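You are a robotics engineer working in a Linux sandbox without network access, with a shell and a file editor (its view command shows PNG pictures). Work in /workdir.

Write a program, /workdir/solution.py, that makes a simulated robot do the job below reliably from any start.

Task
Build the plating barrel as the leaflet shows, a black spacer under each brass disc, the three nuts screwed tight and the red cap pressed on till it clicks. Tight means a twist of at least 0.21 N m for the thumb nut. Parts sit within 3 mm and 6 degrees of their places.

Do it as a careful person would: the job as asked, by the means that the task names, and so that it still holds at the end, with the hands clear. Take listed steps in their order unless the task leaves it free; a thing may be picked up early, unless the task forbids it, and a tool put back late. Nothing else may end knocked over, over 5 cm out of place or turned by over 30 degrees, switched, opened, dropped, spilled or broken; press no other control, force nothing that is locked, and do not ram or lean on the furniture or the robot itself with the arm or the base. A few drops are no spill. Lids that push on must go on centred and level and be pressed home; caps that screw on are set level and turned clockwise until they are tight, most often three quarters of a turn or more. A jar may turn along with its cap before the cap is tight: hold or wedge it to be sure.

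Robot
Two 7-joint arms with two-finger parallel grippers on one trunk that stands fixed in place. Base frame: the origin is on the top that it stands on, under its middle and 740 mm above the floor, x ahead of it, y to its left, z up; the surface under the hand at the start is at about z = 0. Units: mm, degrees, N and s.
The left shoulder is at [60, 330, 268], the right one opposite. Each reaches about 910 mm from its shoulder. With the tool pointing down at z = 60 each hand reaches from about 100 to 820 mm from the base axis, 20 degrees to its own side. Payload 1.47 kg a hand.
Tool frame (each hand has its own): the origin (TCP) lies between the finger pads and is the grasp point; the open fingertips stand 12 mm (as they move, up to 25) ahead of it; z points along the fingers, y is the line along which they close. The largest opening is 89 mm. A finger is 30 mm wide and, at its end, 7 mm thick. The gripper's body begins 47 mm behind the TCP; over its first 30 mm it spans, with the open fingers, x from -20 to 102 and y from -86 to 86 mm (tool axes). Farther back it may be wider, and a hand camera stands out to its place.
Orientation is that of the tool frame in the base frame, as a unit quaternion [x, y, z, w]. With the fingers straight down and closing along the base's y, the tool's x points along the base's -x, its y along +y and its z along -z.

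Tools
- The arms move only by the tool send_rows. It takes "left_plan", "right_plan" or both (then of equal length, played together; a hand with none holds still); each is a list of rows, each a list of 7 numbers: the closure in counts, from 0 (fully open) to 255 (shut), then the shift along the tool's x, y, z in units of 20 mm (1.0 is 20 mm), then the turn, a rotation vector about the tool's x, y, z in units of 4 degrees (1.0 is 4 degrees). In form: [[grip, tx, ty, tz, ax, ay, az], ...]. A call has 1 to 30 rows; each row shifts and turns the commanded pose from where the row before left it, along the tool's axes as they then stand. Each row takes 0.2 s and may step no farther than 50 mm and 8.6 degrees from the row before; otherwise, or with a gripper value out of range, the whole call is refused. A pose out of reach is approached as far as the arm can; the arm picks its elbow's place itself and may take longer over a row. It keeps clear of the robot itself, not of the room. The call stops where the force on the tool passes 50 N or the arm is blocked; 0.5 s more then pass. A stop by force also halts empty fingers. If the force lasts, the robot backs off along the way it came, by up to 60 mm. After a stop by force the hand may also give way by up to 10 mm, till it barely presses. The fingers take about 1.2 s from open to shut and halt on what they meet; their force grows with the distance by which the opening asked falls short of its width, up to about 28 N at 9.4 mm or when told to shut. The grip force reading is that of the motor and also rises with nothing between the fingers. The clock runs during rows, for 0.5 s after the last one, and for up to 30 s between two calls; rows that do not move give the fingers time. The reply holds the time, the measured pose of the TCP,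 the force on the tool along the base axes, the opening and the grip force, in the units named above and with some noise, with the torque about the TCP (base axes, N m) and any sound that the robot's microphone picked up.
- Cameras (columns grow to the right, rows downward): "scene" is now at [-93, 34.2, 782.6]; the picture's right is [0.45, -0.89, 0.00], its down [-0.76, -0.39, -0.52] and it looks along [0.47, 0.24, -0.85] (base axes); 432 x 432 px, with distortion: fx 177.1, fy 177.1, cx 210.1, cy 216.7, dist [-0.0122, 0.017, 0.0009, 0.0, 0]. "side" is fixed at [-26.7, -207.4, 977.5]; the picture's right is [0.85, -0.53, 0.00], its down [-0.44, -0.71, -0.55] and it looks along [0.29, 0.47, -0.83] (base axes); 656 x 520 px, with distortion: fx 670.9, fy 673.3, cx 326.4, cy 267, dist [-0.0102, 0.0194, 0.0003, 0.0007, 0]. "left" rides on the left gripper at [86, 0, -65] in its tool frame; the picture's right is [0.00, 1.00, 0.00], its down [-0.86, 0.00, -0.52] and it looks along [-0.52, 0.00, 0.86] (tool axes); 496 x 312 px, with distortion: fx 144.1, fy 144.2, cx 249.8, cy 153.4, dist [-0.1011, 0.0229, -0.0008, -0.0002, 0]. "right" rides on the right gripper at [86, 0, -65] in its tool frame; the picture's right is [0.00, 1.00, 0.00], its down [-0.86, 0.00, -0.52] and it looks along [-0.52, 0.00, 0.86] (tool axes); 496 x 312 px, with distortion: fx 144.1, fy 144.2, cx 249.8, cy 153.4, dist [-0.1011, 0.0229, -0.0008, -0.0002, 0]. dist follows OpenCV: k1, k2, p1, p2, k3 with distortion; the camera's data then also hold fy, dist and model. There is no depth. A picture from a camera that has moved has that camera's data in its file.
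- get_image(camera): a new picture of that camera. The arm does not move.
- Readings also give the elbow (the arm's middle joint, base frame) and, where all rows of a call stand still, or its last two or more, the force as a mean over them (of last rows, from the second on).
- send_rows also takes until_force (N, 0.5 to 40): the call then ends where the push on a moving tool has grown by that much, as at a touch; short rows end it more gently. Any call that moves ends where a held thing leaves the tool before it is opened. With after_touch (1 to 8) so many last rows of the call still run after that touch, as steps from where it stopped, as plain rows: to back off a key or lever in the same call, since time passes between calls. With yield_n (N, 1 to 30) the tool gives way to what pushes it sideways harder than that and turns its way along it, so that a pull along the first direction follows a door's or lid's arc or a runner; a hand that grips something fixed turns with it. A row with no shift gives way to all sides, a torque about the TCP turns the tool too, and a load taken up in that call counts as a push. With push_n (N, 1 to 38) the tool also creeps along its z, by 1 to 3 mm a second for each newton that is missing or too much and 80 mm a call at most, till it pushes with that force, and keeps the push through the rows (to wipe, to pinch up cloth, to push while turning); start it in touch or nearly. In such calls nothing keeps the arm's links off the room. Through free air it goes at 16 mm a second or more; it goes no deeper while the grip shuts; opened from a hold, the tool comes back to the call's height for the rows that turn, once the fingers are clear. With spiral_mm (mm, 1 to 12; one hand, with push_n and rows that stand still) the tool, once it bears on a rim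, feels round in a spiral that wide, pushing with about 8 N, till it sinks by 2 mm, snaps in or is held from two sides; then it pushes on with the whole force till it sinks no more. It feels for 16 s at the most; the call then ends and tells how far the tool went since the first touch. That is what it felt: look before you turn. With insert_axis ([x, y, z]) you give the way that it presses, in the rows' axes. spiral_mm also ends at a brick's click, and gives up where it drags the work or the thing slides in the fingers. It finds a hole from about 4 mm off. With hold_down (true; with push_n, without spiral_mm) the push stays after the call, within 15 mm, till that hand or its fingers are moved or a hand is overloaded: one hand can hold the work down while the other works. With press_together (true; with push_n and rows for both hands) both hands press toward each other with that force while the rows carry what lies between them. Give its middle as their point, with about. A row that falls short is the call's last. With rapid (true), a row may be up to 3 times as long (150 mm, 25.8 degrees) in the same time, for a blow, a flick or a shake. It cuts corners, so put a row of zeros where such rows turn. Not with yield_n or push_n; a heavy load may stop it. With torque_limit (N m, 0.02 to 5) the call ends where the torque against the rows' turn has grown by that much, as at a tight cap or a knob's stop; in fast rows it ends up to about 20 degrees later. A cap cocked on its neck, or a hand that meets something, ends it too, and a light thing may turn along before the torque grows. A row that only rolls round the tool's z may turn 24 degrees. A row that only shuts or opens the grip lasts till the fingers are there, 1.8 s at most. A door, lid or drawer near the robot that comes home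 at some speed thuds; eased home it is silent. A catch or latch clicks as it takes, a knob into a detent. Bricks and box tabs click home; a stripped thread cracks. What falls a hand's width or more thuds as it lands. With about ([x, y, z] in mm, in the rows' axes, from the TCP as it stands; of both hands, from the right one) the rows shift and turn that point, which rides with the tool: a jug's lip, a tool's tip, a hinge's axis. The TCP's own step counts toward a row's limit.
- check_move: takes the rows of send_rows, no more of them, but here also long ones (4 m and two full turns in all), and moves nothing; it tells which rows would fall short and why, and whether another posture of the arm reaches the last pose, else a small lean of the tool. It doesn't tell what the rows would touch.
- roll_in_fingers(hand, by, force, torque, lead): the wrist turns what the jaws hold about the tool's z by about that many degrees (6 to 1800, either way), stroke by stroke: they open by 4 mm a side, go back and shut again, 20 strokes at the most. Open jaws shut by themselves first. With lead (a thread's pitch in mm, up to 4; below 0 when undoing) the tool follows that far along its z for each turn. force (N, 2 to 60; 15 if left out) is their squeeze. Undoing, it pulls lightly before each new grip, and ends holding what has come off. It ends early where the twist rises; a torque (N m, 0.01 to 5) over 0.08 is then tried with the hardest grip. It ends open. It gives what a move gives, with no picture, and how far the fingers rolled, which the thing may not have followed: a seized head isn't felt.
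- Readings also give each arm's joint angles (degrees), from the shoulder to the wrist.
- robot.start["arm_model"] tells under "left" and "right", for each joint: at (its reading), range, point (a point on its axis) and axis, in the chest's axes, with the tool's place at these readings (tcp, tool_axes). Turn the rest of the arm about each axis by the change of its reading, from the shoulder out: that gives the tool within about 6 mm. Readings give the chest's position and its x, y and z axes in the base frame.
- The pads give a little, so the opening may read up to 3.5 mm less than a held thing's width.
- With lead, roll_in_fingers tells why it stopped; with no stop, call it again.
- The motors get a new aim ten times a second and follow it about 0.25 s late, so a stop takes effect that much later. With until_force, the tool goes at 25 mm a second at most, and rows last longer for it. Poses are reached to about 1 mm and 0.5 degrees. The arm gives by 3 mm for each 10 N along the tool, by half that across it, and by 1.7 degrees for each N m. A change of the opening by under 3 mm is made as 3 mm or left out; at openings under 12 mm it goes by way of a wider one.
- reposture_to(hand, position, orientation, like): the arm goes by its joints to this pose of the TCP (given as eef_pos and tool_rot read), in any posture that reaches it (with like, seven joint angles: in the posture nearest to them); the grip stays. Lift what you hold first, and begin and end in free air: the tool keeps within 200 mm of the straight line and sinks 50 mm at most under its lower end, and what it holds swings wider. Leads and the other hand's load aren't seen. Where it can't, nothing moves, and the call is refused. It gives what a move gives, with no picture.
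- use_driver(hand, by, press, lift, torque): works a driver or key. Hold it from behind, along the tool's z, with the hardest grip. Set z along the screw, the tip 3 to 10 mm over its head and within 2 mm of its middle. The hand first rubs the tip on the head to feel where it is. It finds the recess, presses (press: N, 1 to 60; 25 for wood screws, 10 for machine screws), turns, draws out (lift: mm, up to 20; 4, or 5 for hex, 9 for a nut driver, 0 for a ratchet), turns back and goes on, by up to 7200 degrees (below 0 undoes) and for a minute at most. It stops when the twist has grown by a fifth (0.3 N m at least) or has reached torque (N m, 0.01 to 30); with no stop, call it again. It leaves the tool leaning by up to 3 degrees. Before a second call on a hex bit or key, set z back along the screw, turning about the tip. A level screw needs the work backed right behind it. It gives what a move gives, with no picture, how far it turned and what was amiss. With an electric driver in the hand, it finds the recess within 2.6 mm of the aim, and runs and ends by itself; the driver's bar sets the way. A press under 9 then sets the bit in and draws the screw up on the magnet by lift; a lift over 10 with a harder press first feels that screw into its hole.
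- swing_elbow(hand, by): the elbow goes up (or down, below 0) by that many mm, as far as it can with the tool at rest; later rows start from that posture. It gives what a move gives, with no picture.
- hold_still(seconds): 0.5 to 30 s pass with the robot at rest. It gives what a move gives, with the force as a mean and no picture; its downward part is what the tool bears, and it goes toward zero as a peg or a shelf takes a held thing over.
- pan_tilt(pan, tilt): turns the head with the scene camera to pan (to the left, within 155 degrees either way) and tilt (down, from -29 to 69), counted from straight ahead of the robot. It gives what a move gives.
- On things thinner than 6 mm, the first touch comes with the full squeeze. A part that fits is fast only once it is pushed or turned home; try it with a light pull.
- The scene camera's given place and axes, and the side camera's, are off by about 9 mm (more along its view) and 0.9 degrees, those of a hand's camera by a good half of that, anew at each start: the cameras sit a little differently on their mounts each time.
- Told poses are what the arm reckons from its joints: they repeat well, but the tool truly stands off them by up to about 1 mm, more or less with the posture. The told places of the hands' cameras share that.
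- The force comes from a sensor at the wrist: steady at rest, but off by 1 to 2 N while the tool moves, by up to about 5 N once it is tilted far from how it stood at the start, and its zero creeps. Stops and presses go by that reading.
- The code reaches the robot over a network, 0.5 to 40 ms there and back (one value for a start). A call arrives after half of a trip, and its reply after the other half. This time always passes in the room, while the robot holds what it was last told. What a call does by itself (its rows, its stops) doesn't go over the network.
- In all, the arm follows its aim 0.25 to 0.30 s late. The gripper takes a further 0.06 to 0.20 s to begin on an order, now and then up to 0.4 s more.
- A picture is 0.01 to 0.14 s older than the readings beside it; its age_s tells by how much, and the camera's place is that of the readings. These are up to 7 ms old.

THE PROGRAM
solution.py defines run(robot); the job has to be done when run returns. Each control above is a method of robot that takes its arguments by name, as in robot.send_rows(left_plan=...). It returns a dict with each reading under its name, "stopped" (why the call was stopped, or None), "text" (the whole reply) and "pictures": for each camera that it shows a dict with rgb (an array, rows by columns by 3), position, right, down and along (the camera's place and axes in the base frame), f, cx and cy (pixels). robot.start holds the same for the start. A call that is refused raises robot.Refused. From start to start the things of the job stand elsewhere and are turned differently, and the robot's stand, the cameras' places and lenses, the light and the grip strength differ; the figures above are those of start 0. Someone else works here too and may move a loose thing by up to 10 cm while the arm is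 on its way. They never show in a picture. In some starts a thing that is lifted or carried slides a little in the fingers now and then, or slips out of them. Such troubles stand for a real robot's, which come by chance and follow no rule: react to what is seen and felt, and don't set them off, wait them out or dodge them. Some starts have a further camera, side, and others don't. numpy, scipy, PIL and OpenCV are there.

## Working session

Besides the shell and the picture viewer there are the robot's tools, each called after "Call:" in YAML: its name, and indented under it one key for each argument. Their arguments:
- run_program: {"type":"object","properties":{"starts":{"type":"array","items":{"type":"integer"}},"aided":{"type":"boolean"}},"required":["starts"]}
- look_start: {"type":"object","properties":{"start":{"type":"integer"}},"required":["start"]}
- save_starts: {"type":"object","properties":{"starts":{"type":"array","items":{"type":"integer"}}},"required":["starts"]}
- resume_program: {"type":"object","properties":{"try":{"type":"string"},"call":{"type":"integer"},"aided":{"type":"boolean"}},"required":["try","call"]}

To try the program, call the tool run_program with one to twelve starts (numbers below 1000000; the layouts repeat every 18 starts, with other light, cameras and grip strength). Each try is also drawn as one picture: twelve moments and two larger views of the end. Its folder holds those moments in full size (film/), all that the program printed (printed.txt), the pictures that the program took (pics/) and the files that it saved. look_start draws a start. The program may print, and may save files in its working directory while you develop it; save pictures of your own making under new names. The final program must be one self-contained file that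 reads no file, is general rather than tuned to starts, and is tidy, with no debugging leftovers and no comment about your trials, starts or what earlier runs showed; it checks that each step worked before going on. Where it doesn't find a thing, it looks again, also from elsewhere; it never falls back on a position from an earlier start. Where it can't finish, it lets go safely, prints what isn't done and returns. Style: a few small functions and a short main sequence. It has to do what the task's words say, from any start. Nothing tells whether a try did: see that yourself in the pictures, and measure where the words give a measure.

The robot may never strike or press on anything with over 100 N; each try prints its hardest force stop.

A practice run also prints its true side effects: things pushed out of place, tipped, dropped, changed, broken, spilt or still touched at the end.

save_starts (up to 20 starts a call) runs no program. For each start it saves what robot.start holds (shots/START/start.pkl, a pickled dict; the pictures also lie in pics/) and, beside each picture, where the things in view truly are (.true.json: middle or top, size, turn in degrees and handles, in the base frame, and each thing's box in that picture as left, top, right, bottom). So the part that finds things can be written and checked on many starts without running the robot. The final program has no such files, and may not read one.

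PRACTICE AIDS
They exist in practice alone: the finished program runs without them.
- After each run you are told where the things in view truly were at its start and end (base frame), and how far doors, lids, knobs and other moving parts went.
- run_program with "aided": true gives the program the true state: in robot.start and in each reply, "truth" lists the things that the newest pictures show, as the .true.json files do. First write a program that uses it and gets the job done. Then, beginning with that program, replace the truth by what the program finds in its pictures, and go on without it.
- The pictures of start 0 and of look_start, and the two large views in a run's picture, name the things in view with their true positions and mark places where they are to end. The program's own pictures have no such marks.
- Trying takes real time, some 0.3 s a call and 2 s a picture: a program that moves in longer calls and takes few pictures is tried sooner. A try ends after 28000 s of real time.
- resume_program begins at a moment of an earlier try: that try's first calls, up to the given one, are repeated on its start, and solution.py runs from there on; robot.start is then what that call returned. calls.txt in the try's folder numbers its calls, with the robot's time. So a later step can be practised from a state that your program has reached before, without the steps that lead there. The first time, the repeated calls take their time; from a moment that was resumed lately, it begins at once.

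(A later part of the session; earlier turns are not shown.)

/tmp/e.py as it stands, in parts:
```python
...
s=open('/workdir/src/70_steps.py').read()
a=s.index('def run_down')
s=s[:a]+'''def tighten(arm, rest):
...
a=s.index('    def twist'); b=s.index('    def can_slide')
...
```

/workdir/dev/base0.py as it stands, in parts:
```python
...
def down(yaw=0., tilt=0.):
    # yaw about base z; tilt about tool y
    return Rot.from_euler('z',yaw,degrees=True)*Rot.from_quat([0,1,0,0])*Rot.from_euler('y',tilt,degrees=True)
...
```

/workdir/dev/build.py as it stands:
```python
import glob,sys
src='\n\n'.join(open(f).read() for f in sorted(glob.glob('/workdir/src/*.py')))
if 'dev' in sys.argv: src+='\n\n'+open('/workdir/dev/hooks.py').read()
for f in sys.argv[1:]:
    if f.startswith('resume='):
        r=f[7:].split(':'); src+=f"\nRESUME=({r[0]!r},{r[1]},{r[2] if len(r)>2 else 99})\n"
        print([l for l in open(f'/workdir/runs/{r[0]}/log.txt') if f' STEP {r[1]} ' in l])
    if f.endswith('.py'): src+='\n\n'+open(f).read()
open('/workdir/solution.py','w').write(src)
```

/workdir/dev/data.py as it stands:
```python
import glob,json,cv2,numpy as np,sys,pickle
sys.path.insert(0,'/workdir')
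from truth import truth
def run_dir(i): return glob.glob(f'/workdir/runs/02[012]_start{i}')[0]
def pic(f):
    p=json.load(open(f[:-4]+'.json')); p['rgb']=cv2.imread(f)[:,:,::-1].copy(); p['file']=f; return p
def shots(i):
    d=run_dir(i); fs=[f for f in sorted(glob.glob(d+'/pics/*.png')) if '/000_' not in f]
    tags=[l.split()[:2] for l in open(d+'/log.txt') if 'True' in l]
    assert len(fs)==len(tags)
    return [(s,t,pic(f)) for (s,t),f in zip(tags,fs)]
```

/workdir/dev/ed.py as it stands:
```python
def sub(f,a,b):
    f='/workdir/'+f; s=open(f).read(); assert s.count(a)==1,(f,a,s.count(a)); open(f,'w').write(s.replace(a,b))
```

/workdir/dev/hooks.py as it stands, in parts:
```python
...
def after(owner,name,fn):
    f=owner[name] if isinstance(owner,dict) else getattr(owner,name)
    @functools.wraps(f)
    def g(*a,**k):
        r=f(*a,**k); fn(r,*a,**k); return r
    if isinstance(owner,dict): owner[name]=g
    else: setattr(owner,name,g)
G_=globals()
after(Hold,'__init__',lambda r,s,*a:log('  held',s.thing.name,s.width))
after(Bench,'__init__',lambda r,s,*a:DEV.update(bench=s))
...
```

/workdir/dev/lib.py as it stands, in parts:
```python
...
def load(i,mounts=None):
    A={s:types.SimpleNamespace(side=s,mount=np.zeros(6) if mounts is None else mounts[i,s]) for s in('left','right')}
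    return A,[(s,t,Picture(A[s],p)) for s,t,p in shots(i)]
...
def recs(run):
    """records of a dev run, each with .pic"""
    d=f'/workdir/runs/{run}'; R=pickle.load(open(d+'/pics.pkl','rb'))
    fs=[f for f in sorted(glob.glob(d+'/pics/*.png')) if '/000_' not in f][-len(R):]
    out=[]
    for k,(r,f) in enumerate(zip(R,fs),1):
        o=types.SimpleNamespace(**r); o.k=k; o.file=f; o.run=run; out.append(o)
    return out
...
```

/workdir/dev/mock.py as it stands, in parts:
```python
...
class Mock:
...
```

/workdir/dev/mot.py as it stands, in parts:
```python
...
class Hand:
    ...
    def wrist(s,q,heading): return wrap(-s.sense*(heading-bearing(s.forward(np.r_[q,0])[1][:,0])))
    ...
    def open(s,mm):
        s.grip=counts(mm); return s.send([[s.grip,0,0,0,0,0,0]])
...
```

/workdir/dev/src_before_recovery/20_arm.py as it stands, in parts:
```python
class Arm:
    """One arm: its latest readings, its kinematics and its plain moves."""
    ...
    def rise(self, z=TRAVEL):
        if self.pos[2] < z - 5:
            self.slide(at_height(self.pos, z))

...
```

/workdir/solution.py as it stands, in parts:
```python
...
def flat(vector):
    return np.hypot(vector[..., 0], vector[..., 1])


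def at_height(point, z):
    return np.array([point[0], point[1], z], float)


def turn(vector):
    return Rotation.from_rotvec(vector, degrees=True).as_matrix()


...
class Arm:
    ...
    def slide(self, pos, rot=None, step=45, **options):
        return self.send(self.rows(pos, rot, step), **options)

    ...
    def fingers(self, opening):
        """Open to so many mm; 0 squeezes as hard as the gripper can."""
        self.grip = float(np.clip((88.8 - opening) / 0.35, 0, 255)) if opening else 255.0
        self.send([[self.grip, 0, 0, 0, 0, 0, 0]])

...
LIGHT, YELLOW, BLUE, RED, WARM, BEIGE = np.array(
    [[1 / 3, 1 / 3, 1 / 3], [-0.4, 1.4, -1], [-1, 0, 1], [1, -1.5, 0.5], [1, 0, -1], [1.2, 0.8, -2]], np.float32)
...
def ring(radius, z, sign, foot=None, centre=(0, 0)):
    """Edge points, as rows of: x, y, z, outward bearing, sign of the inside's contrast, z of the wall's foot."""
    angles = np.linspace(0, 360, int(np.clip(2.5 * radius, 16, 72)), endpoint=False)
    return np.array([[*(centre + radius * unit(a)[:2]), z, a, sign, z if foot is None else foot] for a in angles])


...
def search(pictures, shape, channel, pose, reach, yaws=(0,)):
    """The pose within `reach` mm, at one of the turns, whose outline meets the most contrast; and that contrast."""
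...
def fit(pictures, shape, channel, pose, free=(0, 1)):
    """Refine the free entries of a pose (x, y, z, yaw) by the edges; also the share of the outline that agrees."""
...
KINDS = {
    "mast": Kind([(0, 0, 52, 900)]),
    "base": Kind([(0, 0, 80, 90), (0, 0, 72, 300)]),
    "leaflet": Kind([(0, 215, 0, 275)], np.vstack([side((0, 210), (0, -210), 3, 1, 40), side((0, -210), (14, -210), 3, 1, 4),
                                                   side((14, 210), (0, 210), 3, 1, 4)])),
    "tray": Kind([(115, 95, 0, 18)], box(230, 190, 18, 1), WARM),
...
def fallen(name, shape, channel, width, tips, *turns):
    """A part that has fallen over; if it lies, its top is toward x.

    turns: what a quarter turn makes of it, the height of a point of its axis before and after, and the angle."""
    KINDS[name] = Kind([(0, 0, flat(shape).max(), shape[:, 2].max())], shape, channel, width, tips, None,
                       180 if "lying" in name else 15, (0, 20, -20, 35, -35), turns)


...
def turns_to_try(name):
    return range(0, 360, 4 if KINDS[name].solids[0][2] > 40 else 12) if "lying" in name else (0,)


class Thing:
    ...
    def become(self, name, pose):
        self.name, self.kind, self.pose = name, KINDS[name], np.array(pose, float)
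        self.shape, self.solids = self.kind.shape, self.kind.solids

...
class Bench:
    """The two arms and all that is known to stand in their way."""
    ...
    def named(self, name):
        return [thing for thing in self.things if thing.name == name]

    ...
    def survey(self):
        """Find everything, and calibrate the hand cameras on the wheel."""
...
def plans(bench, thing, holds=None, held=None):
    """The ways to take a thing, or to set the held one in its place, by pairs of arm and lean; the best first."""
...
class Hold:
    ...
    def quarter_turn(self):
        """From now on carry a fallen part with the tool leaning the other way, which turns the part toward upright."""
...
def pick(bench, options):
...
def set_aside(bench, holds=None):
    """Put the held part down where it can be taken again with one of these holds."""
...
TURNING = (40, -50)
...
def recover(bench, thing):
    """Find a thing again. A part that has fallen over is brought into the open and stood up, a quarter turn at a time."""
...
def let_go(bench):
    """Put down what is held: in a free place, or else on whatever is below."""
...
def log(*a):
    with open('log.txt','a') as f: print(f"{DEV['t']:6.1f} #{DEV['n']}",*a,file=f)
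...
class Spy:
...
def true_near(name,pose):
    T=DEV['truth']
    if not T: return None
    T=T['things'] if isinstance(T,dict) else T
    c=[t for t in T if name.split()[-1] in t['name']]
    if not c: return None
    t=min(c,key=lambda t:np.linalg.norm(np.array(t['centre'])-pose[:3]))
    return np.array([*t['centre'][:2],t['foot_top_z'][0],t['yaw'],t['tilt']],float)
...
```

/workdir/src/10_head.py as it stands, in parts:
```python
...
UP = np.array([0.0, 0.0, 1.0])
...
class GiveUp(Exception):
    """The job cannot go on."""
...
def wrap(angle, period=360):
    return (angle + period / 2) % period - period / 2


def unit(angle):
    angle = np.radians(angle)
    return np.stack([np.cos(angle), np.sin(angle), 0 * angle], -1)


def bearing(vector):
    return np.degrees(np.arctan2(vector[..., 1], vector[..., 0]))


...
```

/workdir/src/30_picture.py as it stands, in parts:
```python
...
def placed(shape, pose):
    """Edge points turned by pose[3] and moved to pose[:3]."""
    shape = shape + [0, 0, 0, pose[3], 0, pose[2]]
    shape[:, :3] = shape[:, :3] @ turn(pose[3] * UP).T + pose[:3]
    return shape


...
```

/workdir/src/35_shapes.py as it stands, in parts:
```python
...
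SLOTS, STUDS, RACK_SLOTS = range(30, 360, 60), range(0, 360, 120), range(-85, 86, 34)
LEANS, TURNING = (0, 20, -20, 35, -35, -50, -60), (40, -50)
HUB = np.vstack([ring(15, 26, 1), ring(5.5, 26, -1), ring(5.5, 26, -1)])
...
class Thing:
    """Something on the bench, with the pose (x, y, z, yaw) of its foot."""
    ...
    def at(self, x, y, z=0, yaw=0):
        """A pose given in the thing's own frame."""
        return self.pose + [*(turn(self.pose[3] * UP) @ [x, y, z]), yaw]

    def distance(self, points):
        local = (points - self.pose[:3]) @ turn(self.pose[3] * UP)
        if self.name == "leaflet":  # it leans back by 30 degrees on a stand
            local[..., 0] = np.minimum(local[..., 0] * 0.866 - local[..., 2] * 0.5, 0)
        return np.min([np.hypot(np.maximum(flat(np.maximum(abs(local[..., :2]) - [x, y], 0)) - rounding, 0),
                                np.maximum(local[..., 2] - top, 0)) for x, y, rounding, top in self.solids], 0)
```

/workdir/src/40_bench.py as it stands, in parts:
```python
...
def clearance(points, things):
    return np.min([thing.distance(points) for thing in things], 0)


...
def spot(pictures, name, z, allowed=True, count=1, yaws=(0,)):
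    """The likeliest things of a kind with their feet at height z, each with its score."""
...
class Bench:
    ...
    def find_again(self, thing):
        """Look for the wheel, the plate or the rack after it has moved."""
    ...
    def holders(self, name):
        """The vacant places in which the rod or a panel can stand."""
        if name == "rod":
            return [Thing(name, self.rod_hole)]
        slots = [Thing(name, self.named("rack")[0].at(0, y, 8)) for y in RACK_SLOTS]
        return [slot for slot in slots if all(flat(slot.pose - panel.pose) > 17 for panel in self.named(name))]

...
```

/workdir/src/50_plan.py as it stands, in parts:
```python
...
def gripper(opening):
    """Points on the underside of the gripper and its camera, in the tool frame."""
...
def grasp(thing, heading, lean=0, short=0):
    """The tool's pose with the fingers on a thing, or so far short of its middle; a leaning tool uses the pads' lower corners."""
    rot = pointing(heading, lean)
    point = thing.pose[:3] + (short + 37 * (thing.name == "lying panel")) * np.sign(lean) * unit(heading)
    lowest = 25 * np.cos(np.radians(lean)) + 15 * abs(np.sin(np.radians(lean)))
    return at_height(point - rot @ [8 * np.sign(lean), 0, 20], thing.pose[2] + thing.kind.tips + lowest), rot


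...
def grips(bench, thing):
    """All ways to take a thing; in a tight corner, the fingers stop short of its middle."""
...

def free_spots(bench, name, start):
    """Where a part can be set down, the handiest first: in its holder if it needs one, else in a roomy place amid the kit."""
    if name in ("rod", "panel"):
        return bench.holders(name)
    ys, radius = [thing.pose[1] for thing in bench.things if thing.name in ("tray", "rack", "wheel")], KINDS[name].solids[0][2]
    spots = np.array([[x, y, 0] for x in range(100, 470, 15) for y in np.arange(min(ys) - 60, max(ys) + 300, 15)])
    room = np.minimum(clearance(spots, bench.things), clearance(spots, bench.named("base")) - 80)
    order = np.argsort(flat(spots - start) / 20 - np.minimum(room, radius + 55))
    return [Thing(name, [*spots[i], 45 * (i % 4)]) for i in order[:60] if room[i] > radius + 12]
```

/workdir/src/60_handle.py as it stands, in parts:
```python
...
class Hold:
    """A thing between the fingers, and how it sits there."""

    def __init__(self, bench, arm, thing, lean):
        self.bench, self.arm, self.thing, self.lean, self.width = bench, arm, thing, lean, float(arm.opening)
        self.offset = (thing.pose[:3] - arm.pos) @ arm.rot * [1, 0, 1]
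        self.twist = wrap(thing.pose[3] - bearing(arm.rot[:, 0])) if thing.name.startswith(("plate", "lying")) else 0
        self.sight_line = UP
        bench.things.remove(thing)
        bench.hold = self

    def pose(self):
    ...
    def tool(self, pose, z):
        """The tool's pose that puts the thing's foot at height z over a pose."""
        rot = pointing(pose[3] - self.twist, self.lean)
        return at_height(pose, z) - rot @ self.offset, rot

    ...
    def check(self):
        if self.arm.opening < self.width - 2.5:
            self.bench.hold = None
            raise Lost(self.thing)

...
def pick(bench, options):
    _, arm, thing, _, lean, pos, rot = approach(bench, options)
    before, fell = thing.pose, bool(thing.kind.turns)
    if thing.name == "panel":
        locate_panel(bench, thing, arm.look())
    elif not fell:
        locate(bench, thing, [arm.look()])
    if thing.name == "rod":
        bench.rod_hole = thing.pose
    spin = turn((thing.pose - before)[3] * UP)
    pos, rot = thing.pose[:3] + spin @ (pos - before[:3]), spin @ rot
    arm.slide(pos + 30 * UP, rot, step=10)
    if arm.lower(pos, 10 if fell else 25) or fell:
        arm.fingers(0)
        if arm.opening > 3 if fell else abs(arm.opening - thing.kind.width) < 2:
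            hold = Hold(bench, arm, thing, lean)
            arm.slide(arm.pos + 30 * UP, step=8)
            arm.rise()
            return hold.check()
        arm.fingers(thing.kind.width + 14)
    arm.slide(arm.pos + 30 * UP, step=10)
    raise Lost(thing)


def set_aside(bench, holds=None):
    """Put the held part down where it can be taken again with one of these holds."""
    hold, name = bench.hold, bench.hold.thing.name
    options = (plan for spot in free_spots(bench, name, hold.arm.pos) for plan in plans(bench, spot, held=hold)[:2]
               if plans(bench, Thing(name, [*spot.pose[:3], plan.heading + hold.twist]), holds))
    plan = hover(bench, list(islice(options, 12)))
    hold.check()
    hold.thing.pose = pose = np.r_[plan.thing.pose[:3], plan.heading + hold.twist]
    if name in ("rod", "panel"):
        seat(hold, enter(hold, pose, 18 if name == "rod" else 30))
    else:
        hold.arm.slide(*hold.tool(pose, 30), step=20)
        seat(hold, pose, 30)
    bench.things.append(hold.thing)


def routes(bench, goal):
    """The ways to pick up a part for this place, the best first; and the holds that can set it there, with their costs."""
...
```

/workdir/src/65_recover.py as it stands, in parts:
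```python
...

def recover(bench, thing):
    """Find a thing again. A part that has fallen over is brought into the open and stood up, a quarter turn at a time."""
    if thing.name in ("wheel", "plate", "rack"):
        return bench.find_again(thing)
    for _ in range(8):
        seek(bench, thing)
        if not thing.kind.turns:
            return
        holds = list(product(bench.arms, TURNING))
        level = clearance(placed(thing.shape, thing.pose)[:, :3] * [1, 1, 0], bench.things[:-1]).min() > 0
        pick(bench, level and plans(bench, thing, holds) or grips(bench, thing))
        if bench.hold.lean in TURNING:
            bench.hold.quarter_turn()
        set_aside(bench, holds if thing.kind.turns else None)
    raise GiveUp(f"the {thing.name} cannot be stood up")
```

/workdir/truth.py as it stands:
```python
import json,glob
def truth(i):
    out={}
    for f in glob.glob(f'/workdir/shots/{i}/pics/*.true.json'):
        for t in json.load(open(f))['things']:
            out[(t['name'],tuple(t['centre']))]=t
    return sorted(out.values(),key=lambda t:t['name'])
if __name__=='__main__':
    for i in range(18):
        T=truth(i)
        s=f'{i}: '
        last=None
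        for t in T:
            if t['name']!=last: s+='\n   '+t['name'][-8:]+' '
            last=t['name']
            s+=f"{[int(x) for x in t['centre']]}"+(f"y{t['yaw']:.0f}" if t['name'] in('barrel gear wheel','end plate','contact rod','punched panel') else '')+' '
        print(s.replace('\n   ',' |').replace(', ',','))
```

```bash
cd /workdir; cat > dev/x7.py <<'E'
import os
fallen("upturned a", ring(9,16,1), LIGHT, 18, 2, "lying spacer", 8, 9, 90)
fallen("upturned b", ring(15,16,1), LIGHT, 29.6, 5, "lying nut", 10.5, 15, 90)
fallen("upturned c", ring(9.5,20,1), LIGHT, 18.8, 4, "lying cap", 10, 9.5, 90)
fallen("upturned d", ring(16,22,1), LIGHT, 32, 12, "lying bush", 17, 16, 90)
_judge=judge
def judge(pictures,suspect,expected):
    name,pose,score=_judge(pictures,suspect,expected); t=true_near(name,pose); base=name.split()[-1]
    if t is None or flat(t[:2]-pose[:2])>15 or base in('rod','panel'): return name,pose,score
    want='lying '+base if 40<t[4]<140 else 'upturned '+base if t[4]>=140 and base!='spacer' else base
    if want!=name:
        log('MISJUDGED',name,'is',want); k=KINDS[want]
        pose,score=search(pictures,k.shape,k.channel,suspect.pose,8,turns_to_try(want)); pose=fit(pictures,k.shape,k.channel,pose,(0,1,3) if 'lying' in want else (0,1))[0]
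    return want,pose,max(score,0.31)
def attempt(b,thing):
    for k in range(3):
        try:
            if b.hold: set_aside(b)
            recover(b,thing); print('recovered',thing.name,true_near(thing.name,thing.pose)); return
        except Trouble as e: print('trouble',e); b.failed.append(b.plan)
        except GiveUp as e: print('giveup',e); return
def run(robot):
  try:
    robot=Spy(robot); b=Bench(robot); b.survey(); rng=np.random.default_rng(1)
    pickle.dump({k:robot.start[k] for k in('arm_model','chest position')},open('model.pkl','wb'))
    holds=list(product(b.arms,TURNING))
    if os.getcwd().endswith('start4'):
      for name,fake in (('spacer','a'),('nut','b'),('cap','c'),('bush','d')):
        log('STEP topple',name)
        try:
            pick(b,sorted([p for t in b.named(name) for p in plans(b,t)],key=lambda p:p.cost)); set_aside(b,holds); thing=b.things[-1]
            thing.become('upturned '+fake,thing.pose); pick(b,plans(b,thing,holds)); b.hold.quarter_turn(); set_aside(b,holds)
        except Trouble as e: print(name,e); b.hold and let_go(b); continue
        attempt(b,thing)
    else:
      for name in ('panel','spacer','nut','panel','rod','nut','spacer','panel'):
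        log('STEP drop',name)
        try:
            P=sorted([p for t in b.named(name) for p in plans(b,t)],key=lambda p:p.cost)
            pick(b,P); h=b.hold; a=h.arm; a.slide(at_height(a.pos,rng.uniform(220,290))+rng.normal(0,15,3)*[1,1,0],a.rot@turn(rng.normal(0,3,3)))
            a.fingers(h.width+5); b.hold=None; robot.hold_still(seconds=2)
        except Trouble as e: print(name,e); continue
        attempt(b,h.thing)
  except Exception: log(traceback.format_exc()); print(traceback.format_exc()[-600:])
E
python3 dev/build.py dev dev/x7.py; python3 -m py_compile solution.py; cat dev/mock.py | head -60
```

```text
import pickle,numpy as np,sys
sys.path.insert(0,'/workdir')
from scipy.spatial.transform import Rotation
from truth import truth
class Mock:
    class Refused(Exception): pass
    def __init__(s,i):
        s.start=pickle.load(open(f'/workdir/shots/{i}/start.pkl','rb')); s.start['truth']=truth(i); s.state=dict(s.start); s.log=[]
    def reposture_to(s,hand,position,orientation,like):
        s.log.append((hand,np.array(s.state[hand+'_joint angles']),np.array(like)))
        s.state.update({hand+'_eef_pos':position,hand+'_tool_rot':orientation,hand+'_joint angles':like,'stopped':None}); return dict(s.state)
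    def get_image(s,camera): return dict(s.state)
    def send_rows(s,**k):
        for h in ('left','right'):
            for r in k.get(h+'_plan',[]):
                R=Rotation.from_quat(s.state[h+'_tool_rot']); s.state[h+'_eef_pos']=np.array(s.state[h+'_eef_pos'])+R.apply(np.array(r[1:4])*20)
                s.state[h+'_tool_rot']=(R*Rotation.from_rotvec(np.array(r[4:])*4,degrees=True)).as_quat()
        return dict(s.state)
```

```bash
cd /workdir/dev; cat > t43.py <<'E'
from lib import *
from mock import Mock
Mock.check_move=lambda s,**k:{'text':''}
def locate(*a,**k): pass
def locate_panel(*a,**k): pass
Arm.look=lambda s:None
def fingers(s,o): s.grip=255.; s.robot.state[s.side+'_opening']=s.opening=o or B.plan.thing.kind.width
Arm.fingers=fingers
_h=hover
def hover(b,o,*a):
    p=_h(b,o,*a); print('   hover',p.thing.name,p.arm.side,p.thing.pose,p.heading%360,p.lean,round(p.cost,1),p.pos); return p
def seek(b,t):
    if t not in b.things: b.things.append(t)
    print('  seek',t.name,t.pose)
for run,i in (('034_start4',4),('034_start8',8)):
  R=recs(run)
  for name in ('lying spacer','upturned nut','upturned cap','upturned bush','lying panel','lying rod'):
    B=b=Bench(Mock(i)); b.things=[Thing(n,p) for n,p in R[20].things]; b.wheel=b.named('wheel')[0]; b.rod_hole=b.named('tray')[0].at(-84,62,9)
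    base=name.split()[-1]; old=b.named(base)[0]; b.things.remove(old)
    sp=free_spots(b,'bush',old.pose[:3])[0]; t=Thing(name,[*sp.pose[:3],70]); print(run,name,t.pose); t0=time.time()
    try: recover(b,t)
    except Trouble as e: print('TROUBLE',e)
    print('  time',round(time.time()-t0,1))
E
python3 t43.py 2>&1 | cut -c1-150
```

```text
034_start4 lying spacer [130.  52.   0.  70.]
Traceback (most recent call last):
  File "/workdir/dev/t43.py", line 21, in <module>
    try: recover(b,t)
         ~~~~~~~^^^^^
  File "/workdir/src/65_recover.py", line 47, in recover
    seek(bench, thing)
    ~~~~^^^^^^^^^^^^^^
  File "/workdir/src/65_recover.py", line 32, in seek
    for suspect in suspects(bench, thing.name, pictures, near)[:3]:
                   ~~~~~~~~^^^^^^^^^^^^^^^^^^^^^^^^^^^^^^^^^^^
  File "/workdir/src/65_recover.py", line 22, in suspects
    found = sorted((one for posture in postures(name) for one in bench.spot_parts(pictures, posture, 1, near)), key=lambda one: -one[1])
  File "/workdir/src/65_recover.py", line 22, in <genexpr>
    found = sorted((one for posture in postures(name) for one in bench.spot_parts(pictures, posture, 1, near)), key=lambda one: -one[1])
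                                                                 ~~~~~~~~~~~~~~~~^^^^^^^^^^^^^^^^^^^^^^^^^^^^
  File "/workdir/src/40_bench.py", line 232, in spot_parts
    for thing, score in spot(pictures, name, z, free & where, count + 3, turns_to_try(name))]
                        ~~~~^^^^^^^^^^^^^^^^^^^^^^^^^^^^^^^^^^^^^^^^^^^^^^^^^^^^^^^^^^^^^^^^
  File "/workdir/src/40_bench.py", line 76, in spot
    field = edge_field(pictures, z + kind.shape[:, [2, 5]].mean(), kind.channel)
  File "/workdir/src/40_bench.py", line 12, in edge_field
    eye = picture.camera()[0]
          ^^^^^^^^^^^^^^
AttributeError: 'NoneType' object has no attribute 'camera'
```

```bash
cd /workdir/dev; python3 - <<'E'
s=open('t43.py').read()
s=s.replace("for run,i in","import lib; lib.seek=seek; lib.hover=hover; lib.locate=locate; lib.locate_panel=locate_panel\nfor run,i in",1)
open('t43.py','w').write(s)
E
python3 t43.py 2>&1 | cut -c1-150
```

```text
034_start4 lying spacer [130.  52.   0.  70.]
  seek lying spacer [130.  52.   0.  70.]
   hover lying spacer left [130.  52.   0.  70.] 250.0 40 9.9 [127.7   45.68  30.79]
   hover spacer left [130.  52.   0.   0.] 315.0 -50 10.1 [114.59  67.41  28.56]
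  seek spacer [130.  52.   0. 315.]
  time 6.6
034_start4 upturned nut [145. -83.   0.  70.]
  seek upturned nut [145. -83.   0.  70.]
   hover upturned nut left [145. -83.   0.  70.] 205.0 40 4.6 [138.9  -85.84  29.79]
   hover lying nut left [445. 247.   0.  90.] 270.0 -50 5.1 [445.   271.29  28.56]
  seek lying nut [445. 247.   0. 270.]
   hover lying nut left [445. 247.   0. 270.] 270.0 40 7.3 [445.   240.27  36.79]
   hover nut left [445. 247.   0.  90.] 300.0 -50 4.7 [434.1  265.87  28.56]
  seek nut [445. 247.   0. 300.]
  time 4.2
034_start4 upturned cap [445. 247.   0.  70.]
  seek upturned cap [445. 247.   0.  70.]
   hover upturned cap left [445. 247.   0.  70.] 25.0 40 4.1 [451.1  249.84  32.79]
   hover lying cap left [445. 247.   0.  90.] 270.0 -50 5.1 [445.   269.79  28.56]
  seek lying cap [445. 247.   0. 270.]
   hover lying cap left [445. 247.   0. 270.] 270.0 40 7.8 [445.   240.27  30.79]
   hover cap left [445. 247.   0.  90.] 300.0 -50 4.7 [434.35 265.44  28.56]
  seek cap [445. 247.   0. 300.]
  time 3.6
034_start4 upturned bush [115. -68.   0.  70.]
  seek upturned bush [115. -68.   0.  70.]
   hover upturned bush right [115. -68.   0.  70.] 130.0 -50 5.0 [121.54 -75.8   28.56]
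   hover lying bush right [445. 277.   0.   0.] 270.0 40 7.6 [445.   253.44  29.79]
  seek lying bush [445. 277.   0.  90.]
   hover lying bush left [445. 277.   0.  90.] 90.0 40 4.9 [445.   283.73  37.79]
   hover bush left [445. 277.   0.   0.] 315.0 -50 4.5 [429.59 292.41  28.56]
  seek bush [445. 277.   0. 315.]
  time 3.5
034_start4 lying panel [430. 277.   0.  70.]
  seek lying panel [430. 277.   0.  70.]
   hover lying panel left [430. 277.   0.  70.] 70.0 40 4.5 [444.96 318.09  29.29]
   hover panel left [340.53 224.88   8.    96.  ] 186.0 -50 6.1 [367.18 227.69  96.73]
  seek panel [340.53 224.88   8.   276.  ]
  time 0.1
034_start4 lying rod [445. 247.   0.  70.]
  seek lying rod [445. 247.   0.  70.]
   hover lying rod left [445. 247.   0.  70.] 70.0 40 4.7 [447.3  253.32  29.79]
   hover rod left [ 372. -134.    9.  270.] 345.0 -53.400000000000006 4.6 [ 351.37 -128.47   79.47]
  seek rod [ 372. -134.    9.  345.]
  time 0.2
034_start8 lying spacer [400.  41.   0.  70.]
  seek lying spacer [400.  41.   0.  70.]
   hover lying spacer left [400.  41.   0.  70.] 70.0 40 5.1 [402.3   47.32  30.79]
   hover spacer left [400.  41.   0. 135.] 240.0 -50 5.1 [410.9   59.87  28.56]
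  seek spacer [400.  41.   0. 240.]
  time 8.2
034_start8 upturned nut [145.  41.   0.  70.]
  seek upturned nut [145.  41.   0.  70.]
   hover upturned nut right [145.  41.   0.  70.] 85.0 -50 3.6 [144.11  30.86  28.56]
TROUBLE neither hand can get there
  time 0.4
034_start8 upturned cap [145.  41.   0.  70.]
  seek upturned cap [145.  41.   0.  70.]
   hover upturned cap right [145.  41.   0.  70.] 145.0 40 3.5 [139.49  44.86  32.79]
   hover lying cap right [145.  41.   0. 135.] 135.0 -50 9.0 [161.12  24.88  28.56]
  seek lying cap [145.  41.   0. 135.]
   hover lying cap left [145.  41.   0. 135.] 315.0 -50 8.8 [137.8   48.2   29.56]
   hover cap left [145.  41.   0. 135.] 255.0 40 3.0 [139.81  21.62  29.79]
  seek cap [145.  41.   0. 435.]
  time 6.7
034_start8 upturned bush [145.  41.   0.  70.]
  seek upturned bush [145.  41.   0.  70.]
   hover upturned bush right [145.  41.   0.  70.] 85.0 -50 3.6 [144.11  30.86  28.56]
TROUBLE neither hand can get there
  time 0.4
034_start8 lying panel [355. 416.   0.  70.]
  seek lying panel [355. 416.   0.  70.]
   hover lying panel left [355. 416.   0.  70.] 70.0 40 4.2 [369.96 457.09  29.29]
TROUBLE neither hand can get there
  time 0.0
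034_start8 lying rod [145.  41.   0.  70.]
  seek lying rod [145.  41.   0.  70.]
   hover lying rod right [145.  41.   0.  70.] 70.0 0 0.1 [145.  41.  26.]
TROUBLE neither hand can get there
  time 0.1
```

```bash
cd /workdir; python3 - <<'E'
import sys; sys.path.insert(0,'dev')
from ed import sub
s=open('src/50_plan.py').read()
a=s.index('def free_spots')
s=s[:a]+'''def margin(bench, thing):
    """The room between a thing's outline and the other things."""
    return clearance(placed(thing.shape, thing.pose)[:, :3] * [1, 1, 0], [other for other in bench.things if other is not thing]).min()


def free_spots(bench, name, start):
    """Where a part can be set down, the handiest first: in its holder if it needs one, else in a roomy place amid the kit."""
    if name in ("rod", "panel"):
        return bench.holders(name)
    ys, kind = [thing.pose[1] for thing in bench.things if thing.name in ("tray", "rack", "wheel")], KINDS[name]
    spots = np.array([[x, y, 0] for x in range(100, 470, 20) for y in np.arange(min(ys) - 60, max(ys) + 300, 20)])
    room = np.minimum(clearance(spots, bench.things), clearance(spots, bench.named("base")) - 80)
    order = np.argsort(flat(spots - start) / 20 - np.minimum(room, kind.solids[0][2] + 55))
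    spots = (Thing(name, [*spots[i], yaw]) for i in order if room[i] > 25 for yaw in range(0, kind.period, 30))
    return (spot for spot in spots if margin(bench, spot) > 12)


def rests(bench, hold, holds=None):
    """The ways to put a held part down so that it can be taken again with one of these holds."""
    name = hold.thing.name
    return (plan for spot in free_spots(bench, name, hold.arm.pos) for plan in plans(bench, spot, held=hold)[:2]
            if plan.cost < 14 and plans(bench, Thing(name, [*spot.pose[:3], plan.heading + hold.twist]), holds))
'''
open('src/50_plan.py','w').write(s)
sub('src/60_handle.py','''    def __init__(self, bench, arm, thing, lean):
        self.bench, self.arm, self.thing, self.lean, self.width = bench, arm, thing, lean, float(arm.opening)
        self.offset = (thing.pose[:3] - arm.pos) @ arm.rot * [1, 0, 1]
        self.twist = wrap(thing.pose[3] - bearing(arm.rot[:, 0])) if thing.name.startswith(("plate", "lying")) else 0
        self.sight_line = UP
        bench.things.remove(thing)
        bench.hold = self
''','''    def __init__(self, bench, arm, thing, lean, pos, rot, width):
        self.bench, self.arm, self.thing, self.lean, self.width = bench, arm, thing, lean, width
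        self.offset = (thing.pose[:3] - pos) @ rot * [1, 0, 1]
        self.twist = wrap(thing.pose[3] - bearing(rot[:, 0])) if thing.name.startswith(("plate", "lying")) else 0
        self.sight_line = UP
''')
sub('src/60_handle.py','''            hold = Hold(bench, arm, thing, lean)
            arm.slide(arm.pos + 30 * UP, step=8)
            arm.rise()
            return hold.check()
''','''            bench.hold = Hold(bench, arm, thing, lean, arm.pos, arm.rot, float(arm.opening))
            bench.things.remove(thing)
            arm.slide(arm.pos + 30 * UP, step=8)
            arm.rise()
            return bench.hold.check()
''')
sub('src/60_handle.py','''    options = (plan for spot in free_spots(bench, name, hold.arm.pos) for plan in plans(bench, spot, held=hold)[:2]
               if plans(bench, Thing(name, [*spot.pose[:3], plan.heading + hold.twist]), holds))
    plan = hover(bench, list(islice(options, 12)))
''','''    plan = hover(bench, list(islice(rests(bench, hold, holds), 12)))
''')
s=open('src/65_recover.py').read()
a=s.index('def recover')
s=s[:a]+'''def turning_holds(bench, name):
    """The holds on a fallen part after whose quarter turn there is somewhere to set it down."""
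    holds = []
    for arm, lean in product(bench.arms, TURNING):
        trial = Thing(name, [0, 0, 0, 0])
        hold = Hold(bench, arm, trial, lean, *grasp(trial, 0, lean), trial.kind.width)
        hold.quarter_turn()
        holds += [(arm, lean)] * any(rests(bench, hold))
    if not holds:
        raise GiveUp(f"there is no room to stand the {name} up")
    return holds


def recover(bench, thing):
    """Find a thing again. A part that has fallen over is brought into the open and stood up, a quarter turn at a time."""
    if thing.name in ("wheel", "plate", "rack"):
        return bench.find_again(thing)
    for _ in range(8):
        seek(bench, thing)
        if not thing.kind.turns:
            return
        pick(bench, margin(bench, thing) > 0 and plans(bench, thing, turning_holds(bench, thing.name)) or grips(bench, thing))
        if bench.hold.lean in TURNING:
            bench.hold.quarter_turn()
        set_aside(bench, turning_holds(bench, thing.name) if thing.kind.turns else None)
    raise GiveUp(f"the {thing.name} cannot be stood up")
'''
open('src/65_recover.py','w').write(s)
sub('dev/hooks.py',"after(Hold,'__init__',lambda r,s,*a:log('  held',s.thing.name,s.width))","after(G_,'pick',lambda r,b,*a:log('  held',b.hold.thing.name,b.hold.width))")
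E
cd dev; sed -i "s/sp=free_spots(b,'bush',old.pose\[:3\])\[0\]/sp=next(free_spots(b,'bush',old.pose[:3]))/" t43.py; python3 t43.py 2>&1 | cut -c1-100 | grep -v seek
```

```text
Traceback (most recent call last):
  File "/workdir/dev/t43.py", line 21, in <module>
    sp=next(free_spots(b,'bush',old.pose[:3])); t=Thing(name,[*sp.pose[:3],70]); print(run,name,t.po
  File "/workdir/src/50_plan.py", line 116, in <genexpr>
    return (spot for spot in spots if margin(bench, spot) > 12)
                             ^^^^^
  File "/workdir/src/50_plan.py", line 115, in <genexpr>
    spots = (Thing(name, [*spots[i], yaw]) for i in order if room[i] > 25 for yaw in range(0, kind.p
                           ~~~~~^^^
TypeError: 'generator' object is not subscriptable
```

```bash
cd /workdir; python3 - <<'E'
import sys; sys.path.insert(0,'dev')
from ed import sub
sub('src/50_plan.py','''    spots = (Thing(name, [*spots[i], yaw]) for i in order if room[i] > 25 for yaw in range(0, kind.period, 30))
    return (spot for spot in spots if margin(bench, spot) > 12)
''','''    parts = (Thing(name, [*spots[i], yaw]) for i in order if room[i] > 25 for yaw in range(0, kind.period, 30))
    return (part for part in parts if margin(bench, part) > 12)
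''')
E
cd dev; python3 t43.py 2>&1 | cut -c1-100 | grep -v seek
```

```text
034_start4 lying spacer [120.  62.   0.  70.]
   hover lying spacer right [120.  62.   0.  70.] 70.0 0 0.2 [120.  62.  27.]
   hover lying spacer right [120.  62.   0.   0.] 90.0 0 0.1 [120.  62.  27.]
   hover lying spacer left [120.  62.   0.  90.] 270.0 40 7.8 [120.    55.27  30.79]
   hover spacer left [120.  62.   0.   0.] 315.0 -50 10.0 [104.59  77.41  28.56]
  time 11.2
034_start4 upturned nut [440. 242.   0.  70.]
   hover upturned nut left [440. 242.   0.  70.] 25.0 40 4.1 [446.1  244.84  29.79]
   hover lying nut left [440. 242.   0.   0.] 270.0 -50 5.1 [440.   266.29  28.56]
   hover lying nut left [440. 242.   0. 270.] 270.0 40 6.5 [440.   235.27  36.79]
   hover nut left [440. 242.   0.   0.] 285.0 -50 4.9 [434.36 263.05  28.56]
  time 7.0
034_start4 upturned cap [440. 242.   0.  70.]
   hover upturned cap left [440. 242.   0.  70.] 10.0 40 4.1 [446.63 243.17  32.79]
   hover lying cap left [440. 242.   0.   0.] 270.0 -50 5.1 [440.   264.79  28.56]
   hover lying cap left [440. 242.   0. 270.] 270.0 40 7.3 [440.   235.27  30.79]
   hover cap left [440. 242.   0.   0.] 300.0 -50 4.6 [429.35 260.44  28.56]
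  time 6.4
034_start4 upturned bush [100. -78.   0.  70.]
   hover upturned bush right [100. -78.   0.  70.] 130.0 -50 5.0 [106.54 -85.8   28.56]
   hover lying bush right [100. -98.   0.  30.] 210.0 40 7.4 [  79.6  -109.78   29.79]
   hover lying bush right [100. -98.   0.  30.] 30.0 40 4.5 [105.83 -94.64  37.79]
   hover bush right [100. -78.   0.   0.] 135.0 -50 5.1 [115.41 -93.41  28.56]
  time 9.5
034_start4 lying panel [440. 242.   0.  70.]
   hover lying panel left [440. 242.   0.  70.] 70.0 40 4.6 [454.96 283.09  29.29]
   hover panel left [340.53 224.88   8.    96.  ] 186.0 -50 6.1 [367.18 227.69  96.73]
  time 0.1
034_start4 lying rod [440. 242.   0.  70.]
   hover lying rod left [440. 242.   0.  70.] 70.0 40 4.7 [442.3  248.32  29.79]
   hover rod left [ 372. -134.    9.  270.] 345.0 -53.400000000000006 4.6 [ 351.37 -128.47   79.47]
  time 0.4
034_start8 lying spacer [400.  36.   0.  70.]
   hover lying spacer left [400.  36.   0.  70.] 70.0 40 5.2 [402.3   42.32  30.79]
   hover spacer left [400.  36.   0.   0.] 240.0 -50 5.1 [410.9   54.87  28.56]
  time 8.5
034_start8 upturned nut [120.  36.   0.  70.]
   hover upturned nut right [120.  36.   0.  70.] 115.0 -50 4.4 [124.3   26.78  28.56]
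   hover lying nut right [140.  56.   0.  60.] 150.0 40 7.8 [120.03  67.53  29.79]
   hover lying nut right [140.  56.   0. 330.] 330.0 40 6.8 [145.83  52.64  36.79]
   hover nut right [140.  56.   0.   0.] 90.0 -50 3.7 [140.    34.21  28.56]
  time 11.6
034_start8 upturned cap [140.  56.   0.  70.]
   hover upturned cap right [140.  56.   0.  70.] 85.0 -50 3.6 [139.11  45.86  31.56]
   hover lying cap right [140.  56.   0.  60.] 150.0 40 5.5 [121.33  66.78  29.79]
   hover lying cap right [140.  56.   0. 330.] 330.0 40 9.8 [145.83  52.64  30.79]
   hover cap right [140.  56.   0.   0.] 90.0 -50 3.7 [140.    34.71  28.56]
  time 11.8
034_start8 upturned bush [140.  56.   0.  70.]
   hover upturned bush right [140.  56.   0.  70.] 100.0 -50 4.0 [141.77  45.98  28.56]
   hover lying bush right [140.  56.   0.  60.] 150.0 40 8.4 [119.6   67.78  29.79]
   hover lying bush right [140.  56.   0. 330.] 330.0 40 6.3 [145.83  52.64  37.79]
   hover bush right [140.  56.   0.   0.] 90.0 -50 3.7 [140.    34.21  28.56]
  time 13.0
034_start8 lying panel [360. 416.   0.  70.]
Traceback (most recent call last):
  File "/workdir/dev/t43.py", line 22, in <module>
    try: recover(b,t)
         ~~~~~~~^^^^^
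  File "/workdir/src/65_recover.py", line 63, in recover
    pick(bench, margin(bench, thing) > 0 and plans(bench, thing, turning_holds(bench, thing.name)) o
                                                                 ~~~~~~~~~~~~~^^^^^^^^^^^^^^^^^^^
  File "/workdir/src/65_recover.py", line 51, in turning_holds
    raise GiveUp(f"there is no room to stand the {name} up")
lib.GiveUp: there is no room to stand the lying panel up
```

```bash
cd /workdir/dev; cat > t44.py <<'E'
from lib import *
from mock import Mock
R=recs('034_start8'); b=Bench(Mock(8)); b.things=[Thing(n,p) for n,p in R[20].things]; b.wheel=b.named('wheel')[0]
print([(t.name,t.pose.astype(int).tolist()) for t in b.things if t.name in('wheel','rack','panel','leaflet','plate')])
for k in range(6):
    old=b.named('panel')[0]; b.things.remove(old)
    for arm,lean in product(b.arms,TURNING):
        t=Thing('lying panel',[0,0,0,0]); h=Hold(b,arm,t,lean,*grasp(t,0,lean),48); h.quarter_turn()
        sp=b.holders('panel')[0]; P=plans(b,sp,held=h)
        out=[]
        for hd in (sp.pose[3]-90,sp.pose[3]+90):
            pos,rot=h.tool([*sp.pose[:3],hd+90],8); pts=pos+gripper(62)@rot.T; wrist=pos-247*rot[:,2]-arm.shoulder
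            c=[(round(o.distance(pts).min()),o.name) for o in b.things]; out.append((round(hd),min(c),round(wrap(hd-bearing(wrist))),round(np.hypot(flat(wrist)-76,wrist[2])),round(flat(wrist))))
        print(k,arm.side,h.lean,[round(p.cost,1) for p in P],out)
    b.things.append(old)
E
python3 t44.py
```

```text
[('wheel', [280, 143, 0, 66]), ('rack', [316, 296, 0, 96]), ('plate', [507, 463, 0, 16]), ('panel', [400, 304, 8, 96]), ('panel', [366, 301, 8, 96]), ('panel', [332, 297, 8, 96]), ('panel', [299, 294, 8, 96]), ('panel', [265, 290, 8, 96]), ('panel', [231, 287, 8, 96]), ('leaflet', [480, 94, 0, -1]), ('leaflet', [438, -564, 0, 0])]
0 left -50 [] [(6, (10, 'panel'), 27, 60, 134), (186, (0, 'leaflet'), -174, 480, 555)]
0 left 40 [] [(6, (0, 'leaflet'), 7, 448, 524), (186, (0, 'panel'), -158, 90, 163)]
0 right -50 [] [(6, (10, 'panel'), -72, 549, 625), (186, (0, 'leaflet'), 136, 785, 861)]
0 right 40 [] [(6, (0, 'leaflet'), -45, 762, 838), (186, (0, 'panel'), 110, 560, 635)]
1 left -50 [] [(6, (0, 'base'), 35, 32, 105), (186, (0, 'leaflet'), -173, 446, 522)]
1 left 40 [np.float64(8.6)] [(6, (4, 'leaflet'), 7, 415, 490), (186, (0, 'panel'), -153, 60, 132)]
1 right -50 [] [(6, (0, 'base'), -75, 540, 616), (186, (0, 'leaflet'), 135, 761, 836)]
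1 right 40 [] [(6, (4, 'leaflet'), -47, 739, 815), (186, (0, 'panel'), 107, 549, 624)]
2 left -50 [] [(6, (0, 'base'), 49, 13, 80), (186, (15, 'panel'), -173, 412, 488)]
2 left 40 [np.float64(4.5)] [(6, (13, 'panel'), 8, 381, 456), (186, (0, 'base'), -144, 35, 103)]
2 right -50 [] [(6, (0, 'base'), -79, 532, 608), (186, (15, 'panel'), 133, 737, 813)]
2 right 40 [] [(6, (13, 'panel'), -49, 716, 792), (186, (0, 'base'), 104, 539, 615)]
3 left -50 [] [(6, (0, 'base'), 73, 18, 63), (186, (15, 'panel'), -172, 378, 454)]
3 left 40 [np.float64(4.5)] [(6, (13, 'panel'), 8, 347, 423), (186, (0, 'base'), -129, 21, 78)]
3 right -50 [] [(6, (0, 'base'), -82, 526, 602), (186, (15, 'panel'), 131, 714, 790)]
3 right 40 [] [(6, (13, 'panel'), -51, 694, 770), (186, (0, 'base'), 101, 532, 608)]
4 left -50 [] [(6, (0, 'base'), 105, 18, 63), (186, (10, 'panel'), -172, 345, 420)]
4 left 40 [] [(6, (0, 'panel'), 9, 314, 389), (186, (0, 'base'), -105, 25, 63)]
4 right -50 [] [(6, (0, 'base'), -85, 522, 598), (186, (10, 'panel'), 129, 692, 768)]
4 right 40 [] [(6, (0, 'panel'), -53, 673, 749), (186, (0, 'base'), 98, 526, 602)]
5 left -50 [] [(6, (0, 'base'), 130, 13, 79), (186, (10, 'panel'), -171, 311, 387)]
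5 left 40 [] [(6, (0, 'panel'), 10, 280, 356), (186, (0, 'base'), -73, 25, 63)]
5 right -50 [] [(6, (0, 'base'), -88, 520, 596), (186, (10, 'panel'), 127, 671, 747)]
5 right 40 [] [(6, (0, 'panel'), -55, 653, 729), (186, (0, 'base'), 95, 522, 598)]
```

```bash
cd /workdir/dev; cat t19.py; sed -i 's/TURNING = (0, 20, -20, 35, -35, -50, -60), (40, -50)/TURNING = (0, 20, -20, 35, -35, -50, -60), (40, -50, -60)/' ../src/35_shapes.py
```

```text
from lib import *
from mock import Mock
SC=pickle.load(open('scenes.pkl','rb'))
ok=lambda p:p.arm.posture(at_height(grasp(p.thing,p.heading,p.lean)[0],TRAVEL),grasp(p.thing,p.heading,p.lean)[1]) is not None
for i in map(int,sys.argv[1:]):
    b=Bench(Mock(i)); b.things=[Thing(*x) for x in SC[i]]; b.wheel=b.named('wheel')[0];  t=time.time(); o=[]
    seq=[('rod',(0,0,16,0))]+[(n,(0,0,78.5,0)) for l in range(3) for n in('spacer','disc')]+[('panel',(*52*unit(a)[:2],16,a+90)) for a in SLOTS]+[('plate',(0,0,107.5,0))]+[('nut',(*61.5*unit(a)[:2],117.5,0)) for a in STUDS]+[('bush',(0,0,118,0)),('cap',(0,0,139,0))]
    for n,pl in seq:
        try:
            q=roomier(b,n,pl)
            if q is not None:
                o.append(f"DRAG{q[:2].astype(int)}{len(plans(b,Thing('rod',b.wheel.at(0,0,32))))}"); b.wheel.pose=b.wheel.pose+[*q,0]
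            P,H=routes(b,Thing(n,b.wheel.at(*pl))); p=[p for p in P[:12] if ok(p)][0]; b.things.remove(p.thing); b.working=p.arm; c=H.get((p.arm,p.lean))
            o.append(f"{n[0]}{p.arm.side[0].upper()}{p.cost:.0f}"+(f"@{p.lean}" if p.lean else '')+('*' if c is None else f"+{c:.0f}" if c>4 else '')+(f"/{sweep(b,p.arm if c else list(H)[-1][0],b.wheel.at(*pl))[1]:.0f}" if n=='nut' else ''))
        except (Trouble,IndexError) as e: o.append(n+'NONE')
        if n=='plate': b.wheel.solids = b.wheel.solids + [(0, 0, 76, 135)]
    print(i,*o,f"{time.time()-t:.0f}s")
```

```bash
cd /workdir/dev; cat > t45.py <<'E'
from lib import *
from mock import Mock
SC=pickle.load(open('scenes.pkl','rb'))
for i in range(18):
    b=Bench(Mock(i)); b.things=[Thing(*x) for x in SC[i] if x[0] not in('spacer','disc','rod')]; b.wheel=b.named('wheel')[0]; o=[]
    for a in SLOTS:
        goal=Thing('panel',b.wheel.at(*52*unit(a)[:2],16,a+90))
        P,H=routes(b,goal); p=P[0]; b.things.remove(p.thing); b.working=p.arm
        try: r=len(turning_holds(b,'lying panel'))
        except GiveUp: r=0
        d=0
        for arm,lean in product(b.arms,TURNING):
            t=Thing('lying panel',[0,0,0,0]); h=Hold(b,arm,t,lean,*grasp(t,0,lean),48); h.quarter_turn()
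            d+=any(p.cost<14 for p in plans(b,Thing('panel',goal.pose+[0,0,44,0]),held=h))
        o.append(f"{r}/{d}")
    b.things=[Thing(*x) for x in SC[i]]; b.rod_hole=b.named('rod')[0].pose; b.things.remove(b.named('rod')[0])
    try: r=len(turning_holds(b,'lying rod'))
    except GiveUp: r=0
    print(i,*o,'rod',r)
E
python3 t45.py
```

```text
0 1/2 1/6 2/6 2/4 2/6 2/6 rod 6
1 2/2 2/4 3/6 3/2 3/4 3/6 rod 6
2 1/6 1/4 2/6 2/6 2/5 2/6 rod 6
3 5/6 5/5 5/5 5/6 5/5 5/6 rod 6
4 4/6 4/5 5/5 5/6 5/5 6/6 rod 6
5 2/5 2/6 2/6 2/5 2/6 2/4 rod 6
6 3/6 3/6 3/5 3/6 3/6 3/5 rod 6
7 3/6 3/5 4/6 4/6 5/6 6/6 rod 6
8 1/6 1/6 2/5 2/6 2/5 3/6 rod 6
9 2/4 3/6 3/6 3/3 3/3 3/6 rod 6
10 2/2 2/6 2/6 2/4 2/6 2/6 rod 6
11 3/6 3/6 4/6 4/6 5/6 6/6 rod 6
12 2/6 2/0 3/1 3/3 3/0 3/3 rod 6
13 6/6 6/5 6/6 6/6 6/5 6/6 rod 6
14 4/6 4/6 6/5 6/6 6/6 6/4 rod 6
15 2/3 2/6 3/6 3/5 3/3 3/6 rod 6
16 4/6 5/5 5/5 5/6 6/5 6/6 rod 6
17 2/3 2/2 3/3 3/6 3/5 3/3 rod 6
```

```bash
cd /workdir; sed -i 's/holds=list(product(b.arms,TURNING))/holds=list(product(b.arms,(40,-50)))/; s/pick(b,plans(b,thing,holds)); b.hold.quarter_turn(); set_aside(b,holds)/pick(b,plans(b,thing,turning_holds(b,thing.name))); b.hold.quarter_turn(); set_aside(b,holds)/' dev/x7.py; python3 dev/build.py dev dev/x7.py; python3 -m py_compile solution.py
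```

```text
(no output)
```

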